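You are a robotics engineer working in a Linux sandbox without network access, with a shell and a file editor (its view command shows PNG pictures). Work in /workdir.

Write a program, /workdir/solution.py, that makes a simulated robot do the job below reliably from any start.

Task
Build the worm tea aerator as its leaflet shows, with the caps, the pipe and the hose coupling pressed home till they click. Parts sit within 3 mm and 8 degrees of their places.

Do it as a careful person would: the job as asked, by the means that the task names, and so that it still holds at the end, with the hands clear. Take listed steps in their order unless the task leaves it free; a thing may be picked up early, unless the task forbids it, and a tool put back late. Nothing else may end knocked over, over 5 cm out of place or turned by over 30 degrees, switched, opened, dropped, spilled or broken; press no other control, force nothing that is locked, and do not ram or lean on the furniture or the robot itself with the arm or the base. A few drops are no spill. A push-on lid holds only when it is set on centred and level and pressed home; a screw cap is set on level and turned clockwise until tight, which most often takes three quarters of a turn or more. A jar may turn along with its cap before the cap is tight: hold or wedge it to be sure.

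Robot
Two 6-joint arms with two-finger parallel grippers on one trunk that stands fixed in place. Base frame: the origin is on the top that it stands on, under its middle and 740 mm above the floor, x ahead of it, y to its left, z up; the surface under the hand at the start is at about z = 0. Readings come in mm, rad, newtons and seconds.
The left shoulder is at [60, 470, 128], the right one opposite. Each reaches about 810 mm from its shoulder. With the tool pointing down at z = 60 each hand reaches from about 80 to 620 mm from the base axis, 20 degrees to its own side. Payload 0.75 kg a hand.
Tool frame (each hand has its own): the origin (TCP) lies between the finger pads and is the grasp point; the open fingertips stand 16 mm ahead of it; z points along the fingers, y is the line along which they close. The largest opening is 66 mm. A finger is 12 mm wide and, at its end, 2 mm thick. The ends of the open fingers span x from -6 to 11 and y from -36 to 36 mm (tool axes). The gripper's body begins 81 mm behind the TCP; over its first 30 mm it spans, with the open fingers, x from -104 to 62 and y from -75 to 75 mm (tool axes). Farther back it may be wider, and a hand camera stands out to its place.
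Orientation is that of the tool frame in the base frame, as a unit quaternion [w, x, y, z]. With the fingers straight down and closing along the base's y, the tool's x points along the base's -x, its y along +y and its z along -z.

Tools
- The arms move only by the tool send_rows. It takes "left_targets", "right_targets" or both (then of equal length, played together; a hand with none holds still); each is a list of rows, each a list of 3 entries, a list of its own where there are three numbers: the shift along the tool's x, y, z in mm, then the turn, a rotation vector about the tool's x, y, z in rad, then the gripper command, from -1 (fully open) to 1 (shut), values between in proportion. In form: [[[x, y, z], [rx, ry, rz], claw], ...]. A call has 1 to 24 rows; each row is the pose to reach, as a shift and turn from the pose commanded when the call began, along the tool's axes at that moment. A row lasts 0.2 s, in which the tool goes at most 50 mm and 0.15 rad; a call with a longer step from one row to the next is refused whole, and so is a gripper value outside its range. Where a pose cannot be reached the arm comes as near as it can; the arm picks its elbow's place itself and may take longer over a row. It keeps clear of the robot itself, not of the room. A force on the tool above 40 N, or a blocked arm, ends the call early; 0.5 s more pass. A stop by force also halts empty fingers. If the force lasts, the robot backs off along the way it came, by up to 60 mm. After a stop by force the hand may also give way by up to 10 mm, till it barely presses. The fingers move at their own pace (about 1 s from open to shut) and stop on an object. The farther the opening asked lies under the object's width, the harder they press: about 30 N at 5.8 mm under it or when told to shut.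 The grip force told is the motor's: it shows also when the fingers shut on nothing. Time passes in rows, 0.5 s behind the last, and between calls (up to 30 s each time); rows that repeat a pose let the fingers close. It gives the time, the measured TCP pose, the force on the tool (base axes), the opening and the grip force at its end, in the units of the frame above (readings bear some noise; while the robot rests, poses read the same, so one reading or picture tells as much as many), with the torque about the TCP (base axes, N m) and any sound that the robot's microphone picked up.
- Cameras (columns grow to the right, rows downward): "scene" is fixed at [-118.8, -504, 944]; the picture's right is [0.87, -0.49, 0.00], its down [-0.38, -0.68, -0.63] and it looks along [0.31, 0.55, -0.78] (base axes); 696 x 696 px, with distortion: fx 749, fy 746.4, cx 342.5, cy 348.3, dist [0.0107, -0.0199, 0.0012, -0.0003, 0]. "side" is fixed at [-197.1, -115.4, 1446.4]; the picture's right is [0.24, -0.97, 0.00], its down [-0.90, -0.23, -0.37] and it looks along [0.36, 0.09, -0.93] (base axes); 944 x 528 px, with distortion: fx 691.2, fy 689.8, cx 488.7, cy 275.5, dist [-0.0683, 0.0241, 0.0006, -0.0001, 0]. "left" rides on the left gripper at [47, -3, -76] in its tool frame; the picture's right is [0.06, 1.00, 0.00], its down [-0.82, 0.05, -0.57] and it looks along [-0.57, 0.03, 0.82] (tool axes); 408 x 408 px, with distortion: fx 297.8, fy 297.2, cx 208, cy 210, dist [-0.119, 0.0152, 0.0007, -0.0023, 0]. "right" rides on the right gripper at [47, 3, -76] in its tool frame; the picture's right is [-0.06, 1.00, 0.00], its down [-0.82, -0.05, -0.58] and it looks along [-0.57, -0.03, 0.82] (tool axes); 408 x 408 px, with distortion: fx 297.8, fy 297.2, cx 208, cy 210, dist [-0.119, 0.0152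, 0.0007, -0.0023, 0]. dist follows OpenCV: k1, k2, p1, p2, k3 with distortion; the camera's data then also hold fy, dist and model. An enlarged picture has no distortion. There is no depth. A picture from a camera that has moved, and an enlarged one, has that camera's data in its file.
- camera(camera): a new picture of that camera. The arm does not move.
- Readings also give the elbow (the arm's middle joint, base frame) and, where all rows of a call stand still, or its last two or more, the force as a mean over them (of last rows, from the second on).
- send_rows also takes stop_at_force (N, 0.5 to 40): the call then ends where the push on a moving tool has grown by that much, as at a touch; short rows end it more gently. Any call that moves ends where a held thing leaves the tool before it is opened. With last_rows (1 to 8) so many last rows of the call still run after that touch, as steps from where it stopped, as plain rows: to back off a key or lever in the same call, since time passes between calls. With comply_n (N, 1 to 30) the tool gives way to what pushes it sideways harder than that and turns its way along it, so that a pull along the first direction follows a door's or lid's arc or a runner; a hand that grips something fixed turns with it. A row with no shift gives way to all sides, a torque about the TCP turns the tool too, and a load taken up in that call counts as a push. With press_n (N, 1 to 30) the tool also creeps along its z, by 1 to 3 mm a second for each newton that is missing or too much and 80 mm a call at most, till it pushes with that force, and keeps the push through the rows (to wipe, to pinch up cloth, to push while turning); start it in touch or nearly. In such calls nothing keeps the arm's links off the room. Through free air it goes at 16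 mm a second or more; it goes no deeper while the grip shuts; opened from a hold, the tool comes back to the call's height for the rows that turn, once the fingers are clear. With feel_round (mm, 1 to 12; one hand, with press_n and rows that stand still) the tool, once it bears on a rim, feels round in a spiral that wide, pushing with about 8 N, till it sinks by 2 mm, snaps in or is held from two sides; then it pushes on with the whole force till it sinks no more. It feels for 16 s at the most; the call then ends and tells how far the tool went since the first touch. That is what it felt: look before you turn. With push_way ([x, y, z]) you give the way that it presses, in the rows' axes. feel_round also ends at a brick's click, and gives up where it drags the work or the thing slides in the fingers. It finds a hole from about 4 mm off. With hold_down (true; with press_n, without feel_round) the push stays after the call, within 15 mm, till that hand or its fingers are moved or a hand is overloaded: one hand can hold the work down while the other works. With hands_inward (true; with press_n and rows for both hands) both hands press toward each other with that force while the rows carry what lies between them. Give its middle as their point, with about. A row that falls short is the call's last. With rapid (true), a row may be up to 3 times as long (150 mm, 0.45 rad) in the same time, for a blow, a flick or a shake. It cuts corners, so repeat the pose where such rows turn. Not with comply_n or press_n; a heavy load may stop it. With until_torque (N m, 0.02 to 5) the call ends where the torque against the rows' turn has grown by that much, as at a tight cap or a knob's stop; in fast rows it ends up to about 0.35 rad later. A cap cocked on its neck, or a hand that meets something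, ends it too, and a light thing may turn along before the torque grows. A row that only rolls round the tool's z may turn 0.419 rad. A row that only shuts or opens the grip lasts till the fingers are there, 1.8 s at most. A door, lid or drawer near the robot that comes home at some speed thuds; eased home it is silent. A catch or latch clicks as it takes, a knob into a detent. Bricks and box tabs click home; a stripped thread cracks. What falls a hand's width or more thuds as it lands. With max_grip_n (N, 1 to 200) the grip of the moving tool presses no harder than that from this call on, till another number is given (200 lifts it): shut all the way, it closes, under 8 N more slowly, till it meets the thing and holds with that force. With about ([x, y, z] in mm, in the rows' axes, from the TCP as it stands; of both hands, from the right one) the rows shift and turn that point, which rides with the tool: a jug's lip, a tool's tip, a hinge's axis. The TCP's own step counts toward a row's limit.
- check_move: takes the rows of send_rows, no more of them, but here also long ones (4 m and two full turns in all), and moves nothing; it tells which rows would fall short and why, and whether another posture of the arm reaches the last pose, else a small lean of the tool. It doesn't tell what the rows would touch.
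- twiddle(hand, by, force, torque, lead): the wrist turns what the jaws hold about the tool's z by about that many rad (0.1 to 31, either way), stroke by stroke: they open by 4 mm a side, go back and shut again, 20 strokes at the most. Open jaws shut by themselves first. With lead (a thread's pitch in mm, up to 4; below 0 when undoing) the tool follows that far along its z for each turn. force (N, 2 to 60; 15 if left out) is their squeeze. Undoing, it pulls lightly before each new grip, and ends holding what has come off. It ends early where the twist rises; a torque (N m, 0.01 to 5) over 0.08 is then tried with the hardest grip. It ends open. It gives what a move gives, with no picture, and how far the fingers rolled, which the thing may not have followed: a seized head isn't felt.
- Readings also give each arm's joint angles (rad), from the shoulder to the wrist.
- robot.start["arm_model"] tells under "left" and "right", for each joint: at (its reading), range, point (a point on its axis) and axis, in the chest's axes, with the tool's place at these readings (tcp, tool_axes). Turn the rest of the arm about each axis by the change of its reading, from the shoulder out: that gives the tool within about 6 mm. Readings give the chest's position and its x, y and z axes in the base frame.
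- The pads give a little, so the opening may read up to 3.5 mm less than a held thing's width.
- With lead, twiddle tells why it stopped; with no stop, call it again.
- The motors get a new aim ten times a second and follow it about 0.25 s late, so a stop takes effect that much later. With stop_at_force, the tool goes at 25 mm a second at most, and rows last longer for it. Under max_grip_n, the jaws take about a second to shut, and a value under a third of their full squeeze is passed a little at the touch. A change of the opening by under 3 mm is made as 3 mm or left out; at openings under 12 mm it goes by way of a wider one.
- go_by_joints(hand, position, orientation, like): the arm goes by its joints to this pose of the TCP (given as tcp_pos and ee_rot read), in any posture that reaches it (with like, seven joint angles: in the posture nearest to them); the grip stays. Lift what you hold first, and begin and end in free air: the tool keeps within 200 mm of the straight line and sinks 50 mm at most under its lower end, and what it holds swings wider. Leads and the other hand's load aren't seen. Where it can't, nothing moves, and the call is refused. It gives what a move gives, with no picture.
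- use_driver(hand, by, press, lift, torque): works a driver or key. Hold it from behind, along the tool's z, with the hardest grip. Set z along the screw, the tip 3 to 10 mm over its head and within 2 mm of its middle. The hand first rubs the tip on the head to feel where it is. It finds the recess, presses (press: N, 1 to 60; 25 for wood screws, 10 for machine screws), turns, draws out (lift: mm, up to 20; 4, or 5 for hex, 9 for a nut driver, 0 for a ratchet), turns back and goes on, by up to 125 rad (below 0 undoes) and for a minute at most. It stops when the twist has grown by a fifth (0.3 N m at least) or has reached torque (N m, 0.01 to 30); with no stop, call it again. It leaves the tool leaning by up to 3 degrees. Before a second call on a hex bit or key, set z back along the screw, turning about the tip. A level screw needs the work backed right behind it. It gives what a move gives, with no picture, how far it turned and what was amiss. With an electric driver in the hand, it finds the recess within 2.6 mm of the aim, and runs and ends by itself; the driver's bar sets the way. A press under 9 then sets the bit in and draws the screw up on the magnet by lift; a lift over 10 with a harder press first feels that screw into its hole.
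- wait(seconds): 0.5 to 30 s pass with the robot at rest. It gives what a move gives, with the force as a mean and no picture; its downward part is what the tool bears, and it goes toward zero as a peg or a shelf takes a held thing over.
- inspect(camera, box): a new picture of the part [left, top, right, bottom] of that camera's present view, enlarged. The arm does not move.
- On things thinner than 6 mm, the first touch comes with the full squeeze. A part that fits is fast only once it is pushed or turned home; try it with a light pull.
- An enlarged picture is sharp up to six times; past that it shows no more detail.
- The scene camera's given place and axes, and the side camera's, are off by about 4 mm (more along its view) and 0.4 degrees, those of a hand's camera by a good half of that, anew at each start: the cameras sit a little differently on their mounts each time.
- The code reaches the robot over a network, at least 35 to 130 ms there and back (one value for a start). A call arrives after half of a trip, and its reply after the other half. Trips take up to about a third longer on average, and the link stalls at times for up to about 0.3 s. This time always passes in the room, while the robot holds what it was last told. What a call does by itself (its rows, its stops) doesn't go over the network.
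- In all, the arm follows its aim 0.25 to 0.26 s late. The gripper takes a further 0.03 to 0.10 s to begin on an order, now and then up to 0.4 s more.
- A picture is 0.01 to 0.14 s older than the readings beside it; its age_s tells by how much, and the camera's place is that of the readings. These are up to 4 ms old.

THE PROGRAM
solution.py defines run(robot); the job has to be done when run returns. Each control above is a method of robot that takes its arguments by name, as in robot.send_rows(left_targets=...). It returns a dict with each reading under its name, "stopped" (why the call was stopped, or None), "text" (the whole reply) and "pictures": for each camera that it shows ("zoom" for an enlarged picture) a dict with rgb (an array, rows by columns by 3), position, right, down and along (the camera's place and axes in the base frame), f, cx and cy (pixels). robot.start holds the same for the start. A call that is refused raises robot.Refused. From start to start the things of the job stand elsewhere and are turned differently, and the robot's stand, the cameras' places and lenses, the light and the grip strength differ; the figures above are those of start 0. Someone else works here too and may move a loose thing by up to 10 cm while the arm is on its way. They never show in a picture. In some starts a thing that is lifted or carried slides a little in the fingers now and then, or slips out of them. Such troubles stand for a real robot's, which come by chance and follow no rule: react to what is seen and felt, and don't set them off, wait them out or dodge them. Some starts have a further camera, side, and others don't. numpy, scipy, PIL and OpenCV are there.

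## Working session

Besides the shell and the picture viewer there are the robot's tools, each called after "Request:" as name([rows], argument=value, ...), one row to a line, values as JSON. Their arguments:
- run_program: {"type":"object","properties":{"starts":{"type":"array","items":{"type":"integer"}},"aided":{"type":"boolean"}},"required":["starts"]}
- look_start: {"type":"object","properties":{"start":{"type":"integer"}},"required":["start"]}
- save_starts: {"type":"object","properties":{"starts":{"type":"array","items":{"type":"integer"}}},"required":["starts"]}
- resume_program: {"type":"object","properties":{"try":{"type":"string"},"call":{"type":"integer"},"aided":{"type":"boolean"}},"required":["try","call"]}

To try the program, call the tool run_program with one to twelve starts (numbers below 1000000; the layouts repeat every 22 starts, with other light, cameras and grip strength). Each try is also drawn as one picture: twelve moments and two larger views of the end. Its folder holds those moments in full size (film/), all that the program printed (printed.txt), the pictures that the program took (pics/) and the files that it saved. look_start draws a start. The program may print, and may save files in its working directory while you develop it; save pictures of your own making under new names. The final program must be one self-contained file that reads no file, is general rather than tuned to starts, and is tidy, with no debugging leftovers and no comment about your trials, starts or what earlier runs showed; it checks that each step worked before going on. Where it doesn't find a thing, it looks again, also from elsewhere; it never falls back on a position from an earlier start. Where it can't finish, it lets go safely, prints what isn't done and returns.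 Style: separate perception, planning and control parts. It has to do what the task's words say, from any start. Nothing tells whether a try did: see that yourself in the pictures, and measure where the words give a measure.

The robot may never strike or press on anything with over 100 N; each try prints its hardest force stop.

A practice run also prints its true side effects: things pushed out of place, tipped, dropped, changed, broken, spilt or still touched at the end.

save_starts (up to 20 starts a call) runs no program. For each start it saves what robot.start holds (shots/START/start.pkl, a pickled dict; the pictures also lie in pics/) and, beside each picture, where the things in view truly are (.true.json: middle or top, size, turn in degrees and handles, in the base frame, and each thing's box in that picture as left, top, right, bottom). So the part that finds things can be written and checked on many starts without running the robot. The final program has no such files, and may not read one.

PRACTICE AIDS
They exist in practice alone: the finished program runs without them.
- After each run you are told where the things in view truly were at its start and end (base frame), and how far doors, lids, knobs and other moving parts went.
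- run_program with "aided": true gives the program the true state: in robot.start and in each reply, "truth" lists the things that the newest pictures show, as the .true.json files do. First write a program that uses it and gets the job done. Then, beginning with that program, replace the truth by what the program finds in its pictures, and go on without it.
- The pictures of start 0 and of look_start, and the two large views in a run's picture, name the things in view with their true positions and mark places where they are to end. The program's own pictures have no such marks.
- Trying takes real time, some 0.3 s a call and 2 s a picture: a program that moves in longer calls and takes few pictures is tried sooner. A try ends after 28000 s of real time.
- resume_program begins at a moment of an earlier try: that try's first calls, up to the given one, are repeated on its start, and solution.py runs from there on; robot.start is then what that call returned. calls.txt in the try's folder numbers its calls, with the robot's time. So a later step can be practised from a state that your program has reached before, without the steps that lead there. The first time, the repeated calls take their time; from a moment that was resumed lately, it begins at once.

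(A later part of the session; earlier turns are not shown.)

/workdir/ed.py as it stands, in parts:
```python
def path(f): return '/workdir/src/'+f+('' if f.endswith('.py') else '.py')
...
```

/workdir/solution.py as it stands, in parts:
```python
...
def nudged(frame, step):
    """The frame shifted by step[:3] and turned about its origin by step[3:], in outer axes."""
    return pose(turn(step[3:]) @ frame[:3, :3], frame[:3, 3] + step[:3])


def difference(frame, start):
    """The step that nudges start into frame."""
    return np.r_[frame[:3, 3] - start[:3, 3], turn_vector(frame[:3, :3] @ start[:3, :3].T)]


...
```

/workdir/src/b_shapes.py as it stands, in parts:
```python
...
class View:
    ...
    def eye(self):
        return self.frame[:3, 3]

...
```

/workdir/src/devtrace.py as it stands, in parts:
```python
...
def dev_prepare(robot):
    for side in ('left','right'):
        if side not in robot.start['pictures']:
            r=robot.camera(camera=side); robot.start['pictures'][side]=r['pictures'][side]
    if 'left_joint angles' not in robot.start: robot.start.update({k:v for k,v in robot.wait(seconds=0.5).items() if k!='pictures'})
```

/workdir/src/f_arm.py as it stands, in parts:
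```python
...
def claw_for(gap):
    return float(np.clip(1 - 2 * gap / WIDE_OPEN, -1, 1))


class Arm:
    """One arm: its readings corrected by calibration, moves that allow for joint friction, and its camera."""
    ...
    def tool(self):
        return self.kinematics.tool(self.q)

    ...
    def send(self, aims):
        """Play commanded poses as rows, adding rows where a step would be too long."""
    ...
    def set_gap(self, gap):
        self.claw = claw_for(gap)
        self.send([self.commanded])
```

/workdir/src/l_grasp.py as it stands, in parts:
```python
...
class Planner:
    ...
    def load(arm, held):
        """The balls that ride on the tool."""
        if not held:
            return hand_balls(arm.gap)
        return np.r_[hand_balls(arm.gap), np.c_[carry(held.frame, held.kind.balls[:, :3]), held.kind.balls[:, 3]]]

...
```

```bash
cd /workdir && cat src/devtrace.py && cat src/o_trouble.py && cat tr.sh && grep -n -B14 -A6 "pop" runs/022_start69/trace.txt | cut -c1-260
```

```text
import pickle,time,numpy as np
np.set_printoptions(precision=2,suppress=True,linewidth=170)
LOG=dict(views=[],moves=[],calls=[],notes=[]); NOW=[0.0]; T0=time.time()
import json,os,sys
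DEV=json.load(open('/workdir/tmp/dev.json')) if os.path.exists('/workdir/tmp/dev.json') else {}
KNOWN=('stops so far','left_','right_','time_s','chest','left joints','right joints')
def note(*a):
    s=' '.join(('%.2f'%x if isinstance(x,(float,np.floating)) else str(x)) for x in a)
    open('trace.txt','a').write('%6.1f c%d v%d %s\n'%(NOW[0],len(LOG['calls'])+len(LOG['views']),len(LOG['views'])-1,s))
def trace(arm,name,reply):
    NOW[0]=reply.get('time_s',0)
    LOG['calls'].append(dict(side=arm.side,t=NOW[0],read_q=arm.read_q,force=arm.force,gap=arm.gap,squeeze=arm.squeeze,torque=np.array(reply[arm.side+'_ft_torque']),truth=reply.get('truth')))
    extra=[l for l in reply['text'].split('\n') if not l.startswith(KNOWN)]
    if extra: note('   [%s %s] %s'%(arm.side,name,' | '.join(extra)))
def trace_move(arm,start,last,going,free):
    LOG['moves'].append(dict(side=arm.side,t=NOW[0],start=start,goal=last,q=arm.q,going=going,free=free,trim=arm.lag_trim.copy(),lags=arm.lags(last)))
def trace_view(view,reply):
    pic={k:v for k,v in list(reply['pictures'].values())[0].items() if k!='rgb'}
    view.index=len(LOG['views'])
    LOG['views'].append(dict(side=view.arm.side,pic=pic,bench=view.bench_colour,read_q=view.read_q,gap=view.gap,frame=view.frame,tool=view.tool,truth=reply.get('truth'),marks=[],t=NOW[0]))
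def mark(view,name,frame,*rest):
    if hasattr(view,'index') and LOG['views']: LOG['views'][view.index]['marks'].append((name,frame,*[[(x,y,p,pr) for (x,y,pr),p in zip(r.solids,r.paints)] if hasattr(r,'solids') else r for r in rest]))
def dump(**k):
    pickle.dump(dict(LOG,**k),open('log.pkl','wb'))
import cProfile,pstats
PROF=cProfile.Profile(time.process_time) if DEV.get('profile') else None
import traceback
MINE=dict(DEV,**DEV.get(os.getcwd().split('start')[-1],{}))
def note_trouble(e):
    note('TROUBLE',type(e).__name__,e)
    if not any(c.__name__=='Trouble' for c in type(e).__mro__): note('CRASH',traceback.format_exc())
def dev_start(job):
    """faults: [what, kind, nth, value]; drop = open the fingers part way through the carry, base = false belief, weak = no push"""
    if PROF: PROF.enable()
    H,F,G=job.hands,[list(f) for f in MINE.get('faults',[])],job.hands.take.__func__.__globals__
    def due(what):
        for f in F:
            if f[0]==what and H.held and H.held.kind.name==f[1] and sum(s.kind is H.held.kind for s in job.scene.built)==f[2]:
                F.remove(f); note('FAULT',f); return f
    travel,press=H.travel,H.press
    def travel2(tool):
        f=due('base')
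        if f: job.scene.base=G['nudged'](job.scene.base,np.array(f[3],float)); tool=G['shifted'](tool,np.array(f[3][:3],float))
        f=due('drop')
        if f:
            arm=H.arm; way=[arm.q]+H.planner.way(arm,tool,H.held); L=np.r_[0,np.cumsum([G['sweep'](arm,a,b) for a,b in zip(way,way[1:])])]
            q=np.array([np.interp(f[3]*L[-1],L,c) for c in np.array(way).T])
            arm.follow([w for w,l in zip(way[1:],L[1:]) if l<f[3]*L[-1]]+[q]); claw=arm.claw; note('FAULT drop at',arm.tool[:3,3])
            arm.set_gap(H.held.kind.width+12); arm.send([arm.commanded]*3); arm.claw=claw; arm.send([arm.commanded]); arm.commanded=arm.read_tool if 0 else arm.commanded
            raise G['Slip']('injected')
        travel(tool)
    H.travel=travel2
    H.press=lambda tool,point: False if due('weak') else press(tool,point)
def dev_end(job):
    if PROF: PROF.disable(); PROF.dump_stats('prof.out')
    note('END cpu %.0f real %.0f'%(time.process_time(),time.time()-T0))
    dump(arms={a.side: (a.errors, a.mount_error, a.told_mount) for a in job.arms})
def dev_prepare(robot):
    for side in ('left','right'):
        if side not in robot.start['pictures']:
            r=robot.camera(camera=side); robot.start['pictures'][side]=r['pictures'][side]
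    if 'left_joint angles' not in robot.start: robot.start.update({k:v for k,v in robot.wait(seconds=0.5).items() if k!='pictures'})
# ======================================================================================
# What may go wrong
# ======================================================================================


class Trouble(Exception):
    """A step did not go as planned; the scene has to be looked at anew."""


class Bump(Trouble):
    """The hand has met something."""


class Slip(Trouble):
    """The part has left the fingers."""


class NoWay(Trouble):
    """There is no clear way to a pose."""


class Missing(Trouble):
    """A part is not at the place where it was."""

    def __init__(self, kind, place):
        super().__init__(f'the {kind.name} is not where it was')
        self.kind, self.place = kind, place


class Unseen(Trouble):
    """A search of the whole bench has not found a part."""


class Lost(Trouble):
    """The base is not where it was."""
#!/bin/bash
# tr.sh run_start [from_time] : condensed trace
grep -E "survey|take|staging|set down|done|TROUBLE|heard|searched|pushed" runs/$1/trace.txt | sed 's/  */ /g' | awk -v t=${2:-0} '$1>=t' | cut -c1-${3:-130}
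322- 606.6 c323 v91    gap 22.40 squeeze 25.90
323- 610.0 c324 v91    seating lean 29.75 drop 0.00 q [-0.92  0.28  1.72  0.    0.62 -0.  ] cost 0.37
324- 618.8 c327 v92    held 0.87 85 [-0.36  0.1  -0.91  1.19  0.3  -0.69]
325- 618.8 c327 v92    base 0.71 349 [ 0.7  -0.46  0.17  0.01 -0.41  0.17]
326- 618.8 c327 v92    over seat [-1.92  0.17 22.4 ]
327- 621.1 c329 v93    held 0.88 86 [-0.   -0.   -0.02  0.63  0.05 -0.36]
328- 621.1 c329 v93    base 0.72 371 [ 0.27 -0.    0.21 -0.   -0.48 -0.04]
329- 621.1 c329 v93    over seat [-0.12  1.05  7.48]
330- 623.4 c330 v93    settled [0.16 0.39 3.49]
331- 625.7 c331 v93    sunk [ 0.6   0.24 -8.33] force [ 3.7 -4.9  0.9] sight [ 0.53 -0.61 -0.59]
332- 628.5 c333 v93    press 8 [0.14 0.21 1.1 ] [-0.19  0.    0.28] force [ 0.8 -1.   7. ]
333- 629.6 c334 v93    press 14 [0.   0.4  0.74] [-0.34  0.49  0.32] force [-1.3 -0.8 12.9]
334- 630.8 c335 v93    [left send_rows] heard: snap
335- 630.8 c335 v93    press 20 [ 0.07  0.56 -0.05] [-0.53  0.64  0.78] force [ 1.4  0.  20.1]
336: 632.1 c336 v93    [left send_rows] heard: pop
337- 632.1 c336 v93    down 0.00 [ 0.51 -0.16  1.09] force [ 1.3 -1.6  2.4]
338- 633.5 c337 v93    [left send_rows] heard: snap
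339- 638.8 c340 v94    base 0.65 432 [-0.9   0.07  0.33  0.19  0.26 -0.22]
340- 638.8 c340 v94    check 0.83 0.91 69 [ 0.23  0.    0.71  0.   -0.18  0.  ]
341- 638.8 c340 v94 done cap True 0.71
342- 638.8 c340 v94 take cap [ 80.4 198.8   7.9] [ 0. -0.  1.] left lean 10.00 cost 0.66 
```

```bash
cd /workdir && grep -n -B12 -A8 "pop" runs/020_start32/trace.txt | cut -c1-260; grep -n -B12 -A8 "pop" runs/015_start2/trace.txt | cut -c1-260; cat src/d_parts.py
```

```text
215- 543.5 c297 v86    base 0.73 357 [ 0.35  1.29 -0.37 -0.23 -0.01 -0.21]
216- 543.5 c297 v86    over seat [ 0.36 -1.16 24.5 ]
217- 545.6 c299 v87    held 0.91 89 [-0.04  0.09  0.    0.02  0.04 -0.02]
218- 545.6 c299 v87    base 0.71 376 [ 0.17  0.01 -0.53 -0.24 -0.1  -0.07]
219- 545.6 c299 v87    over seat [-0.6   0.68  8.66]
220- 553.8 c304 v87    settled [-0.05 -0.19  2.54]
221- 556.9 c305 v87    sunk [ 0.82  0.64 -5.52] force [-1.8 -5.6  1.8] sight [ 0.49  0.65 -0.57]
222- 559.9 c307 v87    press 8 [0.56 0.19 1.58] [ 0.28 -0.34 -0.08] force [0.9 1.4 8.6]
223- 561.0 c308 v87    press 14 [ 0.37 -0.02  1.43] [ 0.37  0.   -0.16] force [ 1.8  2.2 14.9]
224- 562.2 c309 v87    [right send_rows] heard: snap
225- 562.2 c309 v87    press 20 [ 0.52 -0.46  0.96] [ 0.2  -0.07 -0.36] force [-1.8 -2.  18.2]
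226- 563.6 c310 v87    down 0.00 [ 0.39 -0.29  1.13] force [-4.2 -4.7 -2.3]
227: 564.5 c311 v87    [right send_rows] heard: pop
228- 569.7 c314 v88    base 0.66 404 [-0.64  0.34  0.06  0.13  0.09  0.28]
229- 569.7 c314 v88    check 0.82 0.88 69 [ 0.25 -0.06  1.47 -0.32 -0.17 -0.01]
230- 569.7 c314 v88 done cap True 1.47
231- 569.7 c314 v88 take cap [192.61 239.97  17.93] [0.01 0.01 1.  ] left lean 10.00 cost 0.68 
232- 580.9 c319 v90    follow 0.81 0.78 0.81 105 [ 0.17 -0.21 -0.06]
233- 580.9 c319 v90    near look [ 0.17 -0.21  0.37] 0.00 lean 10.00
234- 586.2 c321 v90    grasp miss [ 0.15 -0.36  1.31]
235- 586.2 c321 v90    grasp miss [ 0.15 -0.36  1.31]
278- 642.3 c341 v95    seating lean 44.99 drop 0.00 q [-1.03  0.21  1.96 -0.86  0.34  1.09] cost 2.83
279- 651.5 c344 v96    held 0.92 93 [-0.05  0.05 -0.78 -0.19 -0.59  0.18]
280- 651.5 c344 v96    base 0.69 470 [-0.78 -0.26  0.22 -0.02  0.23 -0.28]
281- 651.5 c344 v96    over seat [ 1.6   0.69 22.06]
282- 655.3 c347 v97    held 0.86 93 [ 0.1  -0.03 -0.18 -0.02  0.14  0.02]
283- 655.3 c347 v97    base 0.72 406 [-0.    0.06  0.34 -0.08  0.23 -0.02]
284- 655.3 c347 v97    over seat [-0.01 -0.17  8.07]
285- 659.2 c349 v97    settled [ 0.01 -0.51  3.07]
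286- 662.4 c350 v97    sunk [-0.15 -0.22 -7.18] force [ 0.6 -1.   0.3] sight [ 0.16 -0.9  -0.4 ]
287- 665.5 c352 v97    press 8 [-0.07 -0.01  1.22] [ 0.05 -0.69 -0.51] force [-0.6  0.   8.1]
288- 666.7 c353 v97    [left send_rows] heard: snap
289- 666.7 c353 v97    press 14 [-0.53 -0.05  0.33] [ 0.31 -0.86 -0.34] force [ 0.  -0.5 13.6]
290: 668.2 c354 v97    [left send_rows] heard: pop
291- 668.2 c354 v97    down 0.00 [-0.03 -0.57  1.83] force [ 0.1  1.1 -1.1]
292- 675.6 c358 v98    base 0.65 405 [ 0.59  0.51  0.97 -0.08  0.11  0.26]
293- 675.6 c358 v98    check 0.81 0.89 68 [ 0.    0.    1.88  0.12 -0.38 -0.  ]
294- 675.6 c358 v98 done cap True 1.88
295- 675.6 c358 v98 take pipe [ 385.18 -389.49   91.48] [0. 0. 1.] right lean 0.00 cost 0.00 staging
296- 683.1 c361 v99    follow 0.79 0.79 89 [-1.05  0.31  0.91]
297- 686.6 c363 v100    follow 0.88 0.90 126 [ 0.45  0.01 -1.58]
298- 686.6 c363 v100    near look [ 0.45  0.01 -0.69] 0.00 lean 10.00
from c_fit import *  # DEV

# ======================================================================================
# Model of the kit: each part's frame has its origin in the middle and z up as it is built in
# ======================================================================================


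def ring(inner, outer, height):
    return [(inner, 0), (outer, 0), (outer, height), (inner, height)]


class Kind:
    """A kind of part. `band` is the stretch of its side that the fingers may hold: radius, lowest, best and highest z.

    `lean` is the tool's lean against its axis at which the camera sees it go on best, and the spread of that."""

    def __init__(self, name, paint, profile, band, either_way=False, squeeze=4.5, lean=(25, 30)):
        profile = np.array(profile, float)
        self.name, self.paint, self.either_way = name, paint, either_way
        self.squeeze, (self.lean, self.lean_spread) = squeeze, np.array(lean) * DEG
        self.radius, self.half = profile[:, 0].max(), profile[:, 1].max() / 2
        self.profile = profile - [0, self.half]
        self.shape = self.held_shape = Shape((0, 0, paint, self.profile))
        self.width = 2.0 * band[0]
        self.grip_low, self.grip_best, self.grip_high = np.array(band[1:]) - self.half
        self.size = math.hypot(self.radius, self.half)
        self.mouth = -UP * self.half
        self.stand_off = max(42.0, self.half - self.grip_best + 10)         # from where the fingers begin to straddle it
        self.balls = np.array([(*((self.radius - 2) * level(k * math.pi / 4) + UP * z), 2.5) for k in range(8)
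                               for z in np.linspace(2 - self.half, self.half - 2, int(self.half / 9) + 2)])

    def corners(self, frame, spare=0.0):
        """Points around both ends of the part."""
        return carry(frame, [(self.radius + spare) * level(k * math.pi / 3) + UP * end * (self.half + spare)
                             for k in range(6) for end in (-1, 1)])

    def depth(self, axis):
        """How far the part reaches below its middle when its z points along the axis."""
        return np.max(self.profile[:, 0] * math.hypot(axis[0], axis[1]) - self.profile[:, 1] * axis[2])


GASKET = Kind('gasket', 'black', ring(5.6, 16, 12), (16, 0, 6, 12), either_way=True, squeeze=3.8)
GASKET.held_shape = Squashed(GASKET.shape, (1.02, 0.96, 1))
STONE = Kind('stone', 'blue', ring(5.55, 14.5, 45), (14.5, 0, 27, 45), either_way=True)
CAP = Kind('cap', 'orange', [(0, 10), (5.35, 10), (5.35, 0), (12, 0), (12, 14), (9, 17), (0, 17)],
           (12, 0, 7.5, 14), squeeze=10)
PIPE = Kind('pipe', 'white', [(0, 0), (6.5, 0), (8, 2.5), (8, 162.5), (6.5, 165), (0, 165)],
            (8, 40, 122, 160), either_way=True, squeeze=10, lean=(5, 15))
COLLAR = Kind('collar', 'red', ring(8.7, 15, 22), (15, 0, 12, 22), either_way=True)
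BASKET = Kind('basket', 'steel', [(8.6, 0), (27.9, 0), (27.9, 3.5), (27.1, 6), (27.1, 68), (28, 70.5), (28, 80),
                                  (24.3, 80), (24.3, 4), (11.55, 4), (11.55, 76), (8.6, 76)], (27.1, 8, 21, 66), lean=(20, 16))
# Heights on the basket's wall, and whether it is mesh (1) or a plain band (-1) there.
BASKET_WALL = np.array([(1.5, -1), (3, -1), (6, 1), (7, 1), (69, 1), (70.5, 1), (72.5, -1), (74, -1), (77, -1)])
LID = Kind('lid', 'green', [(8.7, 0), (28.5, 0), (28.5, 5), (15, 5), (15, 20), (8.7, 20)], (15, 5, 13, 20))
COUPLING = Kind('coupling', 'brass', [(0, 14), (8.35, 14), (8.35, 0), (13, 0), (13, 20), (4.8, 23), (5.4, 30), (5.4, 38),
                                      (4.6, 43), (0, 43)], (13, 0, 10, 20), squeeze=10)

DECK_RADIUS, DECK, POST_TOP, SOCKET_TOP, PIPE_TOP = 98.0, 26.5, 93.5, 44.5, 191.5
POSTS = [70.7 * level(k * math.pi / 2) for k in range(4)]


class Seat:
    """A part's place on the base: the height of its underside there, and where it first meets its post or socket.

    To press on the part from above, the fingertips stand `gap` apart; `bearing` is their height over its underside."""

    def __init__(self, kind, place, bottom, entry, gap, bearing=None, clicks=False):
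        self.kind, self.travel, self.gap, self.clicks = kind, entry - bottom, gap, clicks
        self.frame = pose(None, place + UP * (bottom + kind.half))
        self.top = bottom + 2 * kind.half
        self.pressed_at = place + UP * (bottom + bearing if bearing else self.top)

    def solid(self, height=0.0):
        return (*self.frame[:2, 3], self.kind.paint, self.kind.profile + [0, self.frame[2, 3] + height])


STEPS = [[Seat(GASKET, post, DECK, POST_TOP, gap=15) for post in POSTS],
         [Seat(STONE, post, DECK + 12, POST_TOP, gap=15) for post in POSTS],
         [Seat(CAP, post, DECK + 57, POST_TOP, gap=5, clicks=True) for post in POSTS],
         [Seat(PIPE, 0 * UP, DECK, SOCKET_TOP, gap=0, clicks=True)],
         [Seat(COLLAR, 0 * UP, SOCKET_TOP, PIPE_TOP, gap=21)],
         [Seat(BASKET, 0 * UP, SOCKET_TOP + 22, PIPE_TOP, gap=49)],
         [Seat(LID, 0 * UP, SOCKET_TOP + 102, PIPE_TOP, gap=21)],
         [Seat(COUPLING, 0 * UP, PIPE_TOP - 14, PIPE_TOP, gap=17, bearing=21, clicks=True)]]


def base_shape(built, proud=None, height=0.0):
    """The socket, what shows of the posts, and the parts on their seats; the `proud` one stands `height` above it."""
    solids = [(0, 0, 'grey', np.array(ring(8.35, 16, SOCKET_TOP - DECK)) + [0, DECK])]
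    for x, y, _ in POSTS:
        foot = max([DECK] + [seat.top for seat in built if np.allclose(seat.frame[:2, 3], (x, y))])
        if foot < POST_TOP:
            solids.append((x, y, 'brass', [(0, foot), (5, foot), (5, POST_TOP - 2.75), (3.5, POST_TOP), (0, POST_TOP)]))
    return Shape(*solids, *[seat.solid(height * (seat is proud)) for seat in built])
```

```bash
cd /workdir && cat build.py && sed -n '305,314p' runs/020_start32/calls.txt | cut -c1-220; grep -n "" runs/020_start32/calls.txt | head -3 | cut -c1-200; python3 - <<'E'
import pickle,numpy as np,sys
sys.path.insert(0,'src')
L=pickle.load(open('runs/020_start32/log.pkl','rb'))
for i,c in enumerate(L['calls']):
    if 556<c['t']<566: print(i,c['side'],c['t'],c['force'],c['torque'],c['gap'],c['squeeze'],c.get('commanded',np.eye(4))[:3,3].round(2))
E
python3 -c "
import json;d=json.load(open('/workdir/shots/0/pics/000_scene.true.json'));print(str(d)[:700])"
```

```text
"""build.py [final]: concatenates src/?_*.py into solution.py"""
import sys,glob,re
final='final' in sys.argv
out=[]
for f in [glob.glob('/workdir/src/%s_*.py'%c)[0] for c in 'aobcdegijkhlfmn']:
    L=[l for l in open(f).read().split('\n') if not (l.endswith('# DEV') and (final or l.startswith('from ')))]
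    out.append('\n'.join(L).strip('\n'))
s='\n\n\n'.join(out)+'\n'
if not final: s="import os\nfor _v in ('OMP_NUM_THREADS','OPENBLAS_NUM_THREADS'): os.environ[_v]='1'\n"+open('/workdir/src/devtrace.py').read()+'\n'+s
open('/workdir/solution.py','w').write(s); compile(s,'solution.py','exec'); print(len(s.split('\n')),'lines')
305 556.9 s send_rows
306 558.7 s send_rows
307 559.9 s send_rows
308 561.0 s send_rows
309 562.2 s send_rows
310 563.6 s send_rows
311 564.5 s send_rows
312 566.5 s send_rows
313 569.7 s send_rows
314 569.7 s camera
1:1 0.8 s go_by_joints
2:2 1.5 s go_by_joints
3:3 3.3 s send_rows
216 right 556.9 [-1.8 -5.6  1.8] [-0.12  0.11 -0.04] 23.2 29.7 [328.92 -43.31 112.69]
217 right 558.7 [-1.1 -1.5  3. ] [-0.01 -0.06 -0.01] 23.2 30.0 [329.74 -43.21 110.72]
218 right 559.9 [0.9 1.4 8.6] [ 0.13 -0.08  0.  ] 23.2 30.5 [327.07 -46.69 100.35]
219 right 561.0 [ 1.8  2.2 14.9] [-0.17 -0.01  0.03] 23.2 29.7 [324.95 -49.77  90.82]
220 right 562.2 [-1.8 -2.  18.2] [ 0.22 -0.2   0.08] 23.2 29.6 [322.72 -53.01  81.41]
221 right 563.6 [-4.2 -4.7 -2.3] [0.21 0.02 0.03] 23.2 29.8 [329.73 -42.84 113.25]
222 right 564.5 [-3.7 -4.9 -3. ] [ 0.15 -0.2   0.01] 33.1 0.0 [329.73 -42.84 113.25]
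{'time_s': 0.0, 'things': [{'name': 'rubber gasket', 'centre': [288.0, 501.0, 6.0], 'size': [32.0, 32.0, 12.0], 'yaw': -148.0, 'tilt': 0, 'foot_top_z': [0.0, 12.0], 'box': [255, 216, 273, 232]}, {'name': 'air stone', 'centre': [408.0, 496.0, 23.0], 'size': [29.0, 29.0, 45.0], 'yaw': 101.0, 'tilt': 0, 'foot_top_z': [0.0, 45.0], 'box': [313, 184, 329, 213]}, {'name': 'rubber gasket', 'centre': [448.0, 339.0, 6.0], 'size': [32.0, 32.0, 12.0], 'yaw': 68.0, 'tilt': 0, 'foot_top_z': [0.0, 12.0], 'box': [373, 238, 391, 255]}, {'name': 'air stone', 'centre': [357.0, 367.0, 32.0], 'size': [29.0, 29.0, 45.0], 'yaw': -16.0, 'tilt': 0, 'foot_top_z': [9.0, 54.0], 'box': [322, 229, 339, 259]}, {'name': 'r
```

```bash
cd /workdir && cat > tmp/exp_pop.py <<'E'
import sys,pickle,os
sys.path.insert(0,'/workdir/src')
from f_arm import *
import devtrace
def run(robot):
    devtrace.dev_prepare(robot)
    L=pickle.load(open('/workdir/runs/020_start32/log.pkl','rb'))
    arm=Arm(robot,'right'); arm.commanded=L['calls'][220]['commanded']; arm.claw=claw_for(14)
    q=L['calls'][221]['read_q']; tool0=arm.kinematics.tool(q); point=np.array([0,0,9.])
    def say(what):
        h=[l for l in arm.heard.split('\n') if 'heard' in l]; arm.heard=''
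        print(what,'d',(arm.tool[:3,3]-tool0[:3,3]).round(2),'F',arm.force,'gap',arm.gap,h,flush=True)
        return ' '.join(h)
    def push(*F):
        arm.push(q,point,[np.array(f,float) for f in F]); return say('push %s'%(F[-1],))
    def down(f): return push((0,0,-f),(0,0,-f))
    def gap(g): arm.set_gap(g); return say('gap %s'%g)
    say('start')
    push((0,0,-16),(0,0,-12),(0,0,-8),(0,0,-8))
    gap(34); push((0,0,-4),(0,0,0),(0,0,0)); gap(14)
    for cycle in range(3):
        for f in (0,-2,-4,-6,-8,-10,-13,-16,-20,-24):
            if 'pop' in down(f): break
        for f in (0,8,14,20,25,30):
            if 'snap' in down(f): break
        push((0,0,-14),(0,0,-7),(0,0,0),(0,0,0))
        gap(34); gap(14)
    for f in (8,14,20,25): down(f)
    for d in ((1,0),(0,1),(-1,0),(0,-1)):
        for f in (4,8,12):
            push((d[0]*f,d[1]*f,0),(d[0]*f,d[1]*f,0))
        push((0,0,0),(0,0,0)); down(20); down(0)
    gap(34)
E
cp tmp/exp_pop.py solution.py
```

```text
(no output)
```

Request:
resume_program(try="020_start32", call=309)

```text
start 32: the program ran to its end; ended at 651 s after 92 calls; force stops 0; side effects: none; picture: runs/023_start32/film.png
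truly, at the start (base frame, mm): rubber gasket middle [340.0, 221.0, 15.0], turned -119.0 degrees; air stone middle [286.0, 443.0, 23.0], turned -175.0 degrees; rubber gasket middle [246.0, 208.0, 15.0], turned 158.0 degrees; air stone middle [409.0, 286.0, 14.0], turned -88.0 degrees; rubber gasket middle [343.0, 453.0, 6.0], turned 79.0 degrees; air stone middle [413.0, 360.0, 23.0], turned -165.0 degrees; rubber gasket middle [409.0, 418.0, 6.0], turned 5.0 degrees; air stone middle [370.0, 154.0, 23.0], turned -133.0 degrees; spacer collar middle [224.0, -147.0, 15.0], turned -10.0 degrees; mesh basket middle [301.0, -152.0, 45.0], turned -39.0 degrees; basket lid middle [261.0, -351.0, 19.0], turned 154.0 degrees; stone cap middle [179.0, 444.0, 9.0], turned -119.0 degrees; stone cap middle [152.0, 298.0, 9.0], turned 102.0 degrees; stone cap middle [193.0, 243.0, 18.0], turned 27.0 degrees; stone cap middle [174.0, 172.0, 18.0], turned 167.0 degrees; air pipe middle [328.0, -370.0, 92.0], turned -91.0 degrees
truly, at the end (base frame, mm): rubber gasket middle [325.0, -40.0, 33.0], turned -97.0 degrees; air stone middle [325.0, 60.0, 62.0], turned 135.0 degrees; rubber gasket middle [225.0, -40.0, 33.0], turned 141.0 degrees; air stone middle [224.0, 60.0, 62.0], turned 68.0 degrees; rubber gasket middle [325.0, 60.0, 33.0], turned 16.0 degrees; air stone middle [225.0, -40.0, 62.0], turned 140.0 degrees; rubber gasket middle [225.0, 60.0, 33.0], turned -25.0 degrees; air stone middle [324.0, -40.0, 62.0], turned -136.0 degrees; spacer collar middle [224.0, -147.0, 15.0], turned -10.0 degrees; mesh basket middle [301.0, -152.0, 45.0], turned -39.0 degrees; basket lid middle [261.0, -351.0, 19.0], turned 154.0 degrees; stone cap middle [179.0, 444.0, 9.0],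 turned -119.0 degrees; stone cap middle [152.0, 298.0, 9.0], turned 102.0 degrees; stone cap middle [193.0, 243.0, 18.0], turned 27.0 degrees; stone cap middle [325.0, -40.0, 93.0], turned 137.0 degrees; air pipe middle [328.0, -370.0, 92.0], turned -91.0 degrees
F [-0.8 -1.1  4.5] gap 22.8 []
push (0, 0, -14) d [-0.72 -1.42  0.46] F [-2.6 -3.3 11.9] gap 22.8 []
push (0, 0, -20) d [-0.71 -1.42  0.37] F [ 0.8  2.9 16.7] gap 22.8 []
push (0, 0, -25) d [-0.81 -1.52  0.27] F [-0.6  1.1 22.3] gap 22.8 []
push (0, 0, -30) d [-0.72 -1.52  0.07] F [ 4.1  4.5 30.1] gap 22.8 []
push (0, 0, 0) d [-0.91 -1.42  0.17] F [ 1.   1.5 -3.3] gap 22.8 []
gap 34 d [-0.92 -1.32  0.26] F [-0.4  1.  -2.5] gap 33.8 []
gap 14 d [-0.91 -1.32  0.37] F [ 2.3  2.9 -0.2] gap 22.8 []
push (0, 0, -8) d [-0.81 -1.32  0.27] F [ 0.9  3.1 11.7] gap 22.8 []
push (0, 0, -14) d [-0.82 -1.42  0.27] F [ 1.2  2.4 12.7] gap 22.8 []
push (0, 0, -20) d [-0.82 -1.42  0.17] F [-1.1 -1.3 19.6] gap 22.8 []
push (0, 0, -25) d [-0.81 -1.52  0.06] F [-0.2 -0.7 23. ] gap 22.8 []
push (4, 0, 0) d [-0.61 -1.23  0.16] F [-4.8  1.1  0.7] gap 22.8 []
push (8, 0, 0) d [-0.21 -1.13  0.16] F [-7.7  4.7 -4.1] gap 22.8 []
push (12, 0, 0) d [ 14.69 -10.03   0.16] F [-7.1  3.5 -5.7] gap 23.2 []
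push (0, 0, 0) d [ 17.56 -12.41   0.66] F [ 8.6  2.1 -4.3] gap 22.8 []
push (0, 0, -20) d [ 17.46 -12.71   0.56] F [ 9.7  4.9 15.2] gap 22.8 []
push (0, 0, 0) d [ 16.76 -12.91   0.57] F [ 6.8  0.8 -1.4] gap 22.8 []
push (0, 4, 0) d [ 16.66 -13.01   0.57] F [  2.7 -10.6  -4.8] gap 22.8 []
push (0, 8, 0) d [ 1.38 -2.42  1.27] F [ 1.9 -6.9 -6.2] gap 22.8 []
push (0, 12, 0) d [-0.63 -0.51  1.56] F [  2.8 -10.3  -3.6] gap 22.8 []
push (0, 0, 0) d [-0.42 -0.62  1.26] F [ 4.9  8.  -3.2] gap 22.8 []
push (0, 0, -20) d [-0.41 -0.92  0.86] F [ 1.9  2.9 19.1] gap 22.8 []
push (0, 0, 0) d [-0.52 -0.82  1.06] F [0.3 3.4 0.8] gap 22.8 []
push (-4, 0, 0) d [-0.62 -0.92  1.06] F [6.1 0.5 0.1] gap 22.8 []
push (-8, 0, 0) d [-0.62 -1.01  1.27] F [ 8.2 -3.4  0.9] gap 22.8 []
push (-12, 0, 0) d [-1.73 -1.21  1.37] F [12.7 -5.9  4. ] gap 22.8 []
push (0, 0, 0) d [-1.72 -0.82  1.27] F [-1.1 -2.7  1. ] gap 22.8 []
push (0, 0, -20) d [-1.61 -1.02  0.87] F [ 0.2 -0.4 21.4] gap 22.8 []
push (0, 0, 0) d [-1.71 -0.92  0.97] F [-1.3  0.7  0.5] gap 22.8 []
push (0, -4, 0) d [-1.61 -1.03  0.96] F [-1.4  3.4  0.6] gap 22.8 []
push (0, -8, 0) d [-1.61 -1.22  0.97] F [-4.5  5.5 -0.6] gap 22.8 []
push (0, -12, 0) d [-1.61 -1.33  0.87] F [-3.7 11.7  0. ] gap 22.8 []
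push (0, 0, 0) d [-1.71 -1.52  0.97] F [1.9 2.1 5.5] gap 22.8 []
push (0, 0, -20) d [-1.61 -1.62  0.87] F [-1.7  0.4 16.7] gap 22.8 []
push (0, 0, 0) d [-1.71 -1.52  0.97] F [-3.1 -1.2  0.4] gap 22.8 []
gap 34 d [ 0.48 -3.12  1.27] F [-1.4 -2.3 -2.5] gap 33.8 []
```

```bash
cd /workdir && head -60 runs/023_start32/printed.txt | cut -c1-150
```

```text
start d [-0.41 -0.82 -0.73] F [-1.1 -1.3 18.2] gap 23.2 []
push (0, 0, -8) d [-0.41 -0.72 -0.63] F [-0.5  1.8  4.2] gap 23.2 []
gap 34 d [ 2.88 -2.82 -0.13] F [2.7 4.2 7.4] gap 33.8 []
push (0, 0, 0) d [ 2.48 -2.72  0.17] F [-1.6 -2.8 -1. ] gap 33.8 []
gap 14 d [-0.42 -0.62  0.16] F [ 1.1  2.1 -0.2] gap 23.2 []
push (0, 0, 0) d [-0.42 -0.62  0.16] F [0.1 2.  0.3] gap 23.2 []
push (0, 0, 2) d [-0.42 -0.62  0.16] F [ 0.5  0.1 -2.5] gap 23.2 []
push (0, 0, 4) d [-0.42 -0.62  0.16] F [-0.3  0.6 -2.7] gap 23.2 []
push (0, 0, 6) d [-0.42 -0.62  0.16] F [ 1.   2.  -7.2] gap 23.2 []
push (0, 0, 8) d [-0.42 -0.62  0.16] F [ 0.8  0.6 -9.2] gap 23.2 []
push (0, 0, 10) d [-0.32 -0.32  0.36] F [  0.2   2.  -10.9] gap 23.2 []
push (0, 0, 13) d [-0.32  0.08  0.86] F [  2.    1.5 -12.4] gap 23.2 []
push (0, 0, 16) d [-0.22  0.48  1.36] F [ -0.5  -0.6 -16.2] gap 23.2 []
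push (0, 0, 20) d [-0.32  1.37  2.15] F [  3.2   4.7 -17.1] gap 23.2 []
push (0, 0, 24) d [0.18 3.17 4.14] F [  1.8   4.7 -19.7] gap 23.2 []
push (0, 0, 0) d [-0.52 -0.22  0.87] F [-0.6 -2.3 -3.6] gap 23.2 []
push (0, 0, -8) d [-0.42 -0.62  0.47] F [-1.8 -3.4  4.4] gap 23.2 []
push (0, 0, -14) d [-0.42 -0.62  0.37] F [ 2.6  3.4 16.9] gap 23.2 []
push (0, 0, -20) d [-0.62 -0.82  0.17] F [-0.4 -0.6 20. ] gap 23.2 []
push (0, 0, -25) d [-0.61 -0.92 -0.03] F [-1.   1.1 21.5] gap 23.2 []
push (0, 0, -30) d [-0.61 -0.92 -0.23] F [ 1.3  3.4 25.3] gap 23.2 []
push (0, 0, 0) d [-0.81 -0.82 -0.13] F [ 2.6  3.6 -4.7] gap 23.2 []
gap 34 d [-0.52 -1.32  0.07] F [ 2.4  2.1 -2.8] gap 33.8 []
gap 14 d [-0.91 -1.02  0.27] F [ 4.3  6.7 -0.7] gap 23.2 []
push (0, 0, 0) d [-0.91 -1.02  0.27] F [4.  6.2 0.5] gap 23.2 []
push (0, 0, 2) d [-1.01 -1.02  0.17] F [3.6 5.2 0.3] gap 23.2 []
push (0, 0, 4) d [-0.92 -1.02  0.27] F [ 3.4  6.3 -4.1] gap 23.2 []
push (0, 0, 6) d [-0.92 -1.02  0.27] F [ 3.6  5.3 -5. ] gap 23.2 []
push (0, 0, 8) d [-1.02 -0.92  0.57] F [ 0.9  3.  -6.9] gap 23.2 []
push (0, 0, 10) d [-1.12 -0.92  0.57] F [ 0.4  1.1 -7.4] gap 23.2 []
push (0, 0, 13) d [-1.02  0.08  1.06] F [ -1.   -1.  -10.1] gap 23.2 []
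push (0, 0, 16) d [-0.92  0.58  1.56] F [ -0.7  -0.3 -12.7] gap 23.2 []
push (0, 0, 20) d [-0.42  2.27  4.15] F [ -0.4   1.  -17.4] gap 23.2 []
push (0, 0, 24) d [-0.02  4.27  5.93] F [  1.    3.4 -19.7] gap 23.2 []
push (0, 0, 0) d [0.48 0.28 0.86] F [-0.6 -0.5  1. ] gap 23.2 []
push (0, 0, -8) d [0.58 0.18 0.86] F [-2.7 -6.3  7. ] gap 23.2 []
push (0, 0, -14) d [0.58 0.18 0.86] F [-1.1 -0.9 11. ] gap 23.2 []
push (0, 0, -20) d [0.49 0.18 0.67] F [-0.7 -0.6 18.5] gap 23.2 []
push (0, 0, -25) d [0.49 0.08 0.47] F [ 2.2  4.5 21.8] gap 23.2 []
push (0, 0, -30) d [ 0.59 -0.02 -0.33] F [ 3.8  7.  29. ] gap 23.2 []
push (0, 0, 0) d [ 0.48 -0.02 -0.34] F [ 3.4  4.5 -1.9] gap 23.2 []
gap 34 d [ 0.08  0.18 -0.04] F [ 2.5  3.5 -1.4] gap 33.8 []
gap 14 d [ 0.38 -0.02 -0.04] F [3.  5.  0.2] gap 23.2 []
push (0, 0, 0) d [ 0.38 -0.02 -0.04] F [3.  4.6 0.1] gap 23.2 []
push (0, 0, 2) d [ 0.38 -0.02 -0.04] F [ 3.4  5.5 -0.2] gap 23.2 []
push (0, 0, 4) d [ 0.28 -0.12  0.06] F [ 0.8  0.  -4.6] gap 23.2 []
push (0, 0, 6) d [ 0.28 -0.12  0.06] F [ 2.7  5.4 -3.6] gap 23.2 []
push (0, 0, 8) d [ 0.18 -0.22  0.06] F [ 0.2 -0.6 -7.9] gap 23.2 []
push (0, 0, 10) d [ 0.08 -0.22  0.16] F [ 1.2  2.9 -8.3] gap 23.2 []
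push (0, 0, 13) d [0.08 0.58 0.76] F [  3.1   4.5 -10.2] gap 23.2 []
push (0, 0, 16) d [0.08 0.98 1.26] F [  3.    4.5 -11.9] gap 23.2 []
push (0, 0, 20) d [0.28 1.27 1.95] F [  1.6   3.3 -13.8] gap 23.2 []
push (0, 0, 24) d [-0.32  3.67  5.44] F [  0.9   3.9 -20. ] gap 23.2 []
push (0, 0, 0) d [-0.72 -1.32  0.56] F [2.1 3.4 0.9] gap 23.2 []
push (0, 0, -8) d [-0.72 -1.42  0.56] F [-0.8 -1.1  4.5] gap 22.8 []
push (0, 0, -14) d [-0.72 -1.42  0.46] F [-2.6 -3.3 11.9] gap 22.8 []
push (0, 0, -20) d [-0.71 -1.42  0.37] F [ 0.8  2.9 16.7] gap 22.8 []
push (0, 0, -25) d [-0.81 -1.52  0.27] F [-0.6  1.1 22.3] gap 22.8 []
push (0, 0, -30) d [-0.72 -1.52  0.07] F [ 4.1  4.5 30.1] gap 22.8 []
push (0, 0, 0) d [-0.91 -1.42  0.17] F [ 1.   1.5 -3.3] gap 22.8 []
```

```bash
cd /workdir && cat runs/*/trace.txt | grep -o "heard:.*" | sort | uniq -c; grep -n " 630.8 s\| 632.1 s\| 633.5 s" runs/022_start69/calls.txt; grep -n " 666.7 s\| 668.2 s" runs/015_start2/calls.txt; cat > tmp/exp_pop.py <<'E'
import sys,pickle,os,json
sys.path.insert(0,'/workdir/src')
from f_arm import *
import devtrace
def run(robot):
    devtrace.dev_prepare(robot)
    C=json.load(open('/workdir/tmp/exp.json'))
    L=pickle.load(open('/workdir/runs/%s/log.pkl'%C['run'],'rb'))
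    i=[k for k,c in enumerate(L['calls']) if abs(c['t']-C['t'])<0.06][0]
    arm=Arm(robot,L['calls'][i]['side']); arm.commanded=L['calls'][i]['commanded']; arm.claw=claw_for(14)
    q=L['calls'][i]['read_q']; tool0=arm.kinematics.tool(q); point=np.array([0,0,9.])
    def say(what):
        h=[l for l in arm.heard.split('\n') if 'heard' in l]; arm.heard=''
        print(what,'d',(arm.tool[:3,3]-tool0[:3,3]).round(2),'F',arm.force,'gap',arm.gap,h,flush=True)
        return ' '.join(h)
    top,zero=L['calls'][i]['commanded'],L['calls'][i+1]['commanded']
    def at(f): return nudged(zero,difference(top,zero)*f/C['level'])
    say('start')
    for step in C['steps']:
        if step[0]=='gap': arm.set_gap(step[1])
        else: arm.send([at(f) for f in step])
        say(step)
E
cp tmp/exp_pop.py solution.py; echo '{"run":"022_start69","t":630.8,"level":20,"steps":[[20,17],[14],[11],[8],[6],[4],[2],[0],[0,0],["gap",34],[0,0],["gap",14],[-4,-8],[-12],[0]]}' > tmp/exp.json
```

```text
      3 heard: pop
    351 heard: snap
      1 heard: snap | stops so far: 1, the hardest at 46 N
     10 heard: thud
      1 heard: thud | stops so far: 1, the hardest at 46 N
420:420 630.8 s send_rows
421:421 632.1 s send_rows
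422:422 633.5 s send_rows
379:379 666.7 s send_rows
380:380 668.2 s send_rows
```

Request:
resume_program(try="022_start69", call=420)

```text
start 69: the program ran to its end; ended at 645 s after 17 calls; force stops 0; side effects: ae stone0 is still touched; ae cap0 is still touched; picture: runs/024_start69/film.png
truly, at the start (base frame, mm): rubber gasket middle [369.0, 358.0, 15.0], turned 17.0 degrees; air stone middle [326.0, 436.0, 23.0], turned 172.0 degrees; rubber gasket middle [340.0, 294.0, 15.0], turned -136.0 degrees; air stone middle [435.0, 237.0, 23.0], turned -128.0 degrees; rubber gasket middle [424.0, 427.0, 6.0], turned 163.0 degrees; air stone middle [450.0, 301.0, 23.0], turned -101.0 degrees; rubber gasket middle [427.0, 149.0, 6.0], turned -47.0 degrees; air stone middle [323.0, 142.0, 15.0], turned 174.0 degrees; spacer collar middle [272.0, -168.0, 17.0], turned 154.0 degrees; mesh basket middle [376.0, -262.0, 49.0], turned 171.0 degrees; basket lid middle [215.0, -333.0, 16.0], turned 59.0 degrees; stone cap middle [211.0, 424.0, 9.0], turned 97.0 degrees; stone cap middle [203.0, 144.0, 9.0], turned 179.0 degrees; stone cap middle [296.0, 141.0, 9.0], turned -28.0 degrees; stone cap middle [197.0, 348.0, 9.0], turned -144.0 degrees; air pipe middle [404.0, -335.0, 92.0], turned -70.0 degrees
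truly, at the end (base frame, mm): rubber gasket middle [275.0, 60.0, 33.0], turned 35.0 degrees; air stone middle [375.0, 59.0, 62.0], turned 127.0 degrees; rubber gasket middle [275.0, -40.0, 33.0], turned -172.0 degrees; air stone middle [375.0, -40.0, 62.0], turned -169.0 degrees; rubber gasket middle [375.0, 60.0, 33.0], turned 102.0 degrees; air stone middle [275.0, -40.0, 62.0], turned -144.0 degrees; rubber gasket middle [375.0, -41.0, 33.0], turned -66.0 degrees; air stone middle [276.0, 60.0, 62.0], turned 41.0 degrees; spacer collar middle [272.0, -168.0, 17.0], turned 154.0 degrees; mesh basket middle [376.0, -262.0, 49.0], turned 171.0 degrees; basket lid middle [215.0, -333.0, 16.0], turned 59.0 degrees; stone cap middle [375.0, 60.0, 93.0], turned -68.0 degrees; stone cap middle [375.0, -40.0, 93.0], turned 157.0 degrees; stone cap middle [80.0, 199.0, 9.0], turned 75.0 degrees; stone cap middle [275.0, -40.0, 93.0], turned -51.0 degrees; air pipe middle [404.0, -335.0, 92.0], turned -70.0 degrees
start d [-0.64  0.4  -0.33] F [ 2.3  0.2 19.4] gap 22.6 []
[20, 17] d [-0.64  0.3  -0.33] F [ 0.4 -0.6 13. ] gap 22.4 []
[14] d [-0.64  0.3  -0.23] F [ 1.4 -4.  14.8] gap 22.6 []
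[11] d [-0.64  0.3  -0.23] F [0.2 1.2 8.6] gap 22.6 []
[8] d [-0.64  0.3  -0.23] F [ 1.8 -1.9  7.6] gap 22.4 []
[6] d [-0.64  0.2  -0.23] F [ 1.8 -2.7  8.1] gap 22.4 []
[4] d [-0.64  0.2  -0.13] F [ 1.5 -2.   4.8] gap 22.4 []
[2] d [-0.64  0.21 -0.13] F [ 1.8 -2.4  4.9] gap 22.6 []
[0] d [-0.64  0.21 -0.13] F [ 3.5 -1.7  4.3] gap 22.6 []
[0, 0] d [-0.63  0.21 -0.13] F [ 2.6 -2.3  3.1] gap 22.6 []
['gap', 34] d [3.16 2.8  0.57] F [-0.7  2.  -0.2] gap 33.6 []
[0, 0] d [3.16 2.8  0.67] F [-0.1  2.  -0.2] gap 33.6 []
['gap', 14] d [-0.14  0.2   0.77] F [-0.5  1.4  1. ] gap 22.6 []
[-4, -8] d [-0.24  0.01  0.87] F [ 0.3  0.7 -8.5] gap 22.6 []
[-12] d [ 0.17 -0.89  1.46] F [ -1.4   1.1 -11.3] gap 22.6 []
[0] d [ 0.26 -0.29  0.66] F [ 3.2 -3.2  1.3] gap 22.6 []
```

```bash
cd /workdir && echo '{"run":"022_start69","t":630.8,"level":20,"steps":[[20,13.33,6.67,0],[0,0],[0,0],["gap",34],[0,0],["gap",14],[-4,-8],[-12],[0]]}' > tmp/exp.json
```

```text
(no output)
```

Request:
resume_program(try="022_start69", call=420)

```text
start 69: the program ran to its end; ended at 640 s after 11 calls; force stops 0; side effects: ae cap0 is still touched; picture: runs/025_start69/film.png
truly, at the start (base frame, mm): rubber gasket middle [369.0, 358.0, 15.0], turned 17.0 degrees; air stone middle [326.0, 436.0, 23.0], turned 172.0 degrees; rubber gasket middle [340.0, 294.0, 15.0], turned -136.0 degrees; air stone middle [435.0, 237.0, 23.0], turned -128.0 degrees; rubber gasket middle [424.0, 427.0, 6.0], turned 163.0 degrees; air stone middle [450.0, 301.0, 23.0], turned -101.0 degrees; rubber gasket middle [427.0, 149.0, 6.0], turned -47.0 degrees; air stone middle [323.0, 142.0, 15.0], turned 174.0 degrees; spacer collar middle [272.0, -168.0, 17.0], turned 154.0 degrees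; mesh basket middle [376.0, -262.0, 49.0], turned 171.0 degrees; basket lid middle [215.0, -333.0, 16.0], turned 59.0 degrees; stone cap middle [211.0, 424.0, 9.0], turned 97.0 degrees; stone cap middle [203.0, 144.0, 9.0], turned 179.0 degrees; stone cap middle [296.0, 141.0, 9.0], turned -28.0 degrees; stone cap middle [197.0, 348.0, 9.0], turned -144.0 degrees; air pipe middle [404.0, -335.0, 92.0], turned -70.0 degrees
truly, at the end (base frame, mm): rubber gasket middle [275.0, 60.0, 33.0], turned 35.0 degrees; air stone middle [375.0, 60.0, 62.0], turned 126.0 degrees; rubber gasket middle [275.0, -40.0, 33.0], turned -172.0 degrees; air stone middle [375.0, -40.0, 62.0], turned -169.0 degrees; rubber gasket middle [375.0, 60.0, 33.0], turned 102.0 degrees; air stone middle [275.0, -40.0, 62.0], turned -143.0 degrees; rubber gasket middle [375.0, -41.0, 33.0], turned -65.0 degrees; air stone middle [276.0, 60.0, 62.0], turned 41.0 degrees; spacer collar middle [272.0, -168.0, 17.0], turned 154.0 degrees; mesh basket middle [376.0, -262.0, 49.0], turned 171.0 degrees; basket lid middle [215.0, -333.0, 16.0], turned 59.0 degrees; stone cap middle [376.0, 59.0, 96.0], turned -69.0 degrees; stone cap middle [375.0, -40.0, 93.0], turned 157.0 degrees; stone cap middle [80.0, 199.0, 9.0], turned 75.0 degrees; stone cap middle [275.0, -40.0, 93.0], turned -51.0 degrees; air pipe middle [404.0, -335.0, 92.0], turned -70.0 degrees
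start d [-0.64  0.4  -0.33] F [ 2.3  0.2 19.4] gap 22.6 []
[20, 13.33, 6.67, 0] d [-0.03 -0.19  0.77] F [ 2.7 -2.6  0. ] gap 22.4 ['heard: pop']
[0, 0] d [-0.13 -0.19  0.87] F [-1.6 -0.5 -0.4] gap 22.4 []
[0, 0] d [-0.13 -0.19  0.87] F [ 0.6  0.3 -0.3] gap 22.4 []
['gap', 34] d [ 0.17 -0.19  0.96] F [ 3.  -2.6  0.9] gap 33.6 []
[0, 0] d [ 0.07 -0.19  0.96] F [ 1.6 -2.3  0.3] gap 33.6 []
['gap', 14] d [ 0.37 -0.19  0.86] F [ 4.2 -4.2  1.1] gap 22.6 []
[-4, -8] d [ 0.37 -0.59  1.76] F [-1.4  1.5 -5.7] gap 22.6 []
[-12] d [ 0.47 -0.89  2.86] F [-2.2  2.4 -7.1] gap 22.6 []
[0] d [ 0.57 -0.79  3.06] F [0.2 1.1 0.3] gap 22.6 []
```

```bash
cd /workdir && echo '{"run":"022_start69","t":630.8,"level":20,"steps":[[20,17.7,15.4,13.1,10.9,8.6,6.3,4],["gap",34],[0,0],["gap",14],[-4,-8],[-12],[0]]}' > tmp/exp.json
```

```text
(no output)
```

Request:
resume_program(try="022_start69", call=420)

```text
start 69: the program ran to its end; ended at 639 s after 9 calls; force stops 0; side effects: ae cap0 is still touched; picture: runs/026_start69/film.png
truly, at the start (base frame, mm): rubber gasket middle [369.0, 358.0, 15.0], turned 17.0 degrees; air stone middle [326.0, 436.0, 23.0], turned 172.0 degrees; rubber gasket middle [340.0, 294.0, 15.0], turned -136.0 degrees; air stone middle [435.0, 237.0, 23.0], turned -128.0 degrees; rubber gasket middle [424.0, 427.0, 6.0], turned 163.0 degrees; air stone middle [450.0, 301.0, 23.0], turned -101.0 degrees; rubber gasket middle [427.0, 149.0, 6.0], turned -47.0 degrees; air stone middle [323.0, 142.0, 15.0], turned 174.0 degrees; spacer collar middle [272.0, -168.0, 17.0], turned 154.0 degrees; mesh basket middle [376.0, -262.0, 49.0], turned 171.0 degrees; basket lid middle [215.0, -333.0, 16.0], turned 59.0 degrees; stone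 cap middle [211.0, 424.0, 9.0], turned 97.0 degrees; stone cap middle [203.0, 144.0, 9.0], turned 179.0 degrees; stone cap middle [296.0, 141.0, 9.0], turned -28.0 degrees; stone cap middle [197.0, 348.0, 9.0], turned -144.0 degrees; air pipe middle [404.0, -335.0, 92.0], turned -70.0 degrees
truly, at the end (base frame, mm): rubber gasket middle [275.0, 60.0, 33.0], turned 35.0 degrees; air stone middle [375.0, 60.0, 62.0], turned 127.0 degrees; rubber gasket middle [275.0, -40.0, 33.0], turned -172.0 degrees; air stone middle [375.0, -40.0, 62.0], turned -169.0 degrees; rubber gasket middle [375.0, 60.0, 33.0], turned 102.0 degrees; air stone middle [275.0, -40.0, 62.0], turned -143.0 degrees; rubber gasket middle [375.0, -41.0, 33.0], turned -65.0 degrees; air stone middle [276.0, 60.0, 62.0], turned 41.0 degrees; spacer collar middle [272.0, -168.0, 17.0], turned 154.0 degrees; mesh basket middle [376.0, -262.0, 49.0], turned 171.0 degrees; basket lid middle [215.0, -333.0, 16.0], turned 59.0 degrees; stone cap middle [375.0, 60.0, 93.0], turned -68.0 degrees; stone cap middle [375.0, -40.0, 93.0], turned 157.0 degrees; stone cap middle [80.0, 199.0, 9.0], turned 75.0 degrees; stone cap middle [275.0, -40.0, 93.0], turned -51.0 degrees; air pipe middle [404.0, -335.0, 92.0], turned -70.0 degrees
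start d [-0.64  0.4  -0.33] F [ 2.3  0.2 19.4] gap 22.6 []
[20, 17.7, 15.4, 13.1, 10.9, 8.6, 6.3, 4] d [-0.64  0.31 -0.13] F [ 0.5 -1.4  3.6] gap 22.4 []
['gap', 34] d [2.95 2.7  0.37] F [-0.2  1.7  0.4] gap 33.4 []
[0, 0] d [2.17 1.51 0.67] F [ 2.6 -3.   0.4] gap 33.6 []
['gap', 14] d [-0.13 -0.29  0.97] F [ 2.8 -2.9 -1.3] gap 22.8 []
[-4, -8] d [-0.23 -0.19  1.07] F [-2.4  2.5 -9.7] gap 22.6 []
[-12] d [ 0.17 -0.79  1.46] F [ -1.    1.3 -11.2] gap 22.8 []
[0] d [-0.03 -0.49  1.06] F [ 0.8 -0.5  0.3] gap 22.8 []
```

```bash
cd /workdir && echo '{"run":"015_start2","t":666.7,"level":14,"steps":[[14,12.6,11.1,9.7,8.3,6.9,5.4,4],["gap",34],[0,0],["gap",14],[-4,-8],[-12],[0]]}' > tmp/exp.json
```

```text
(no output)
```

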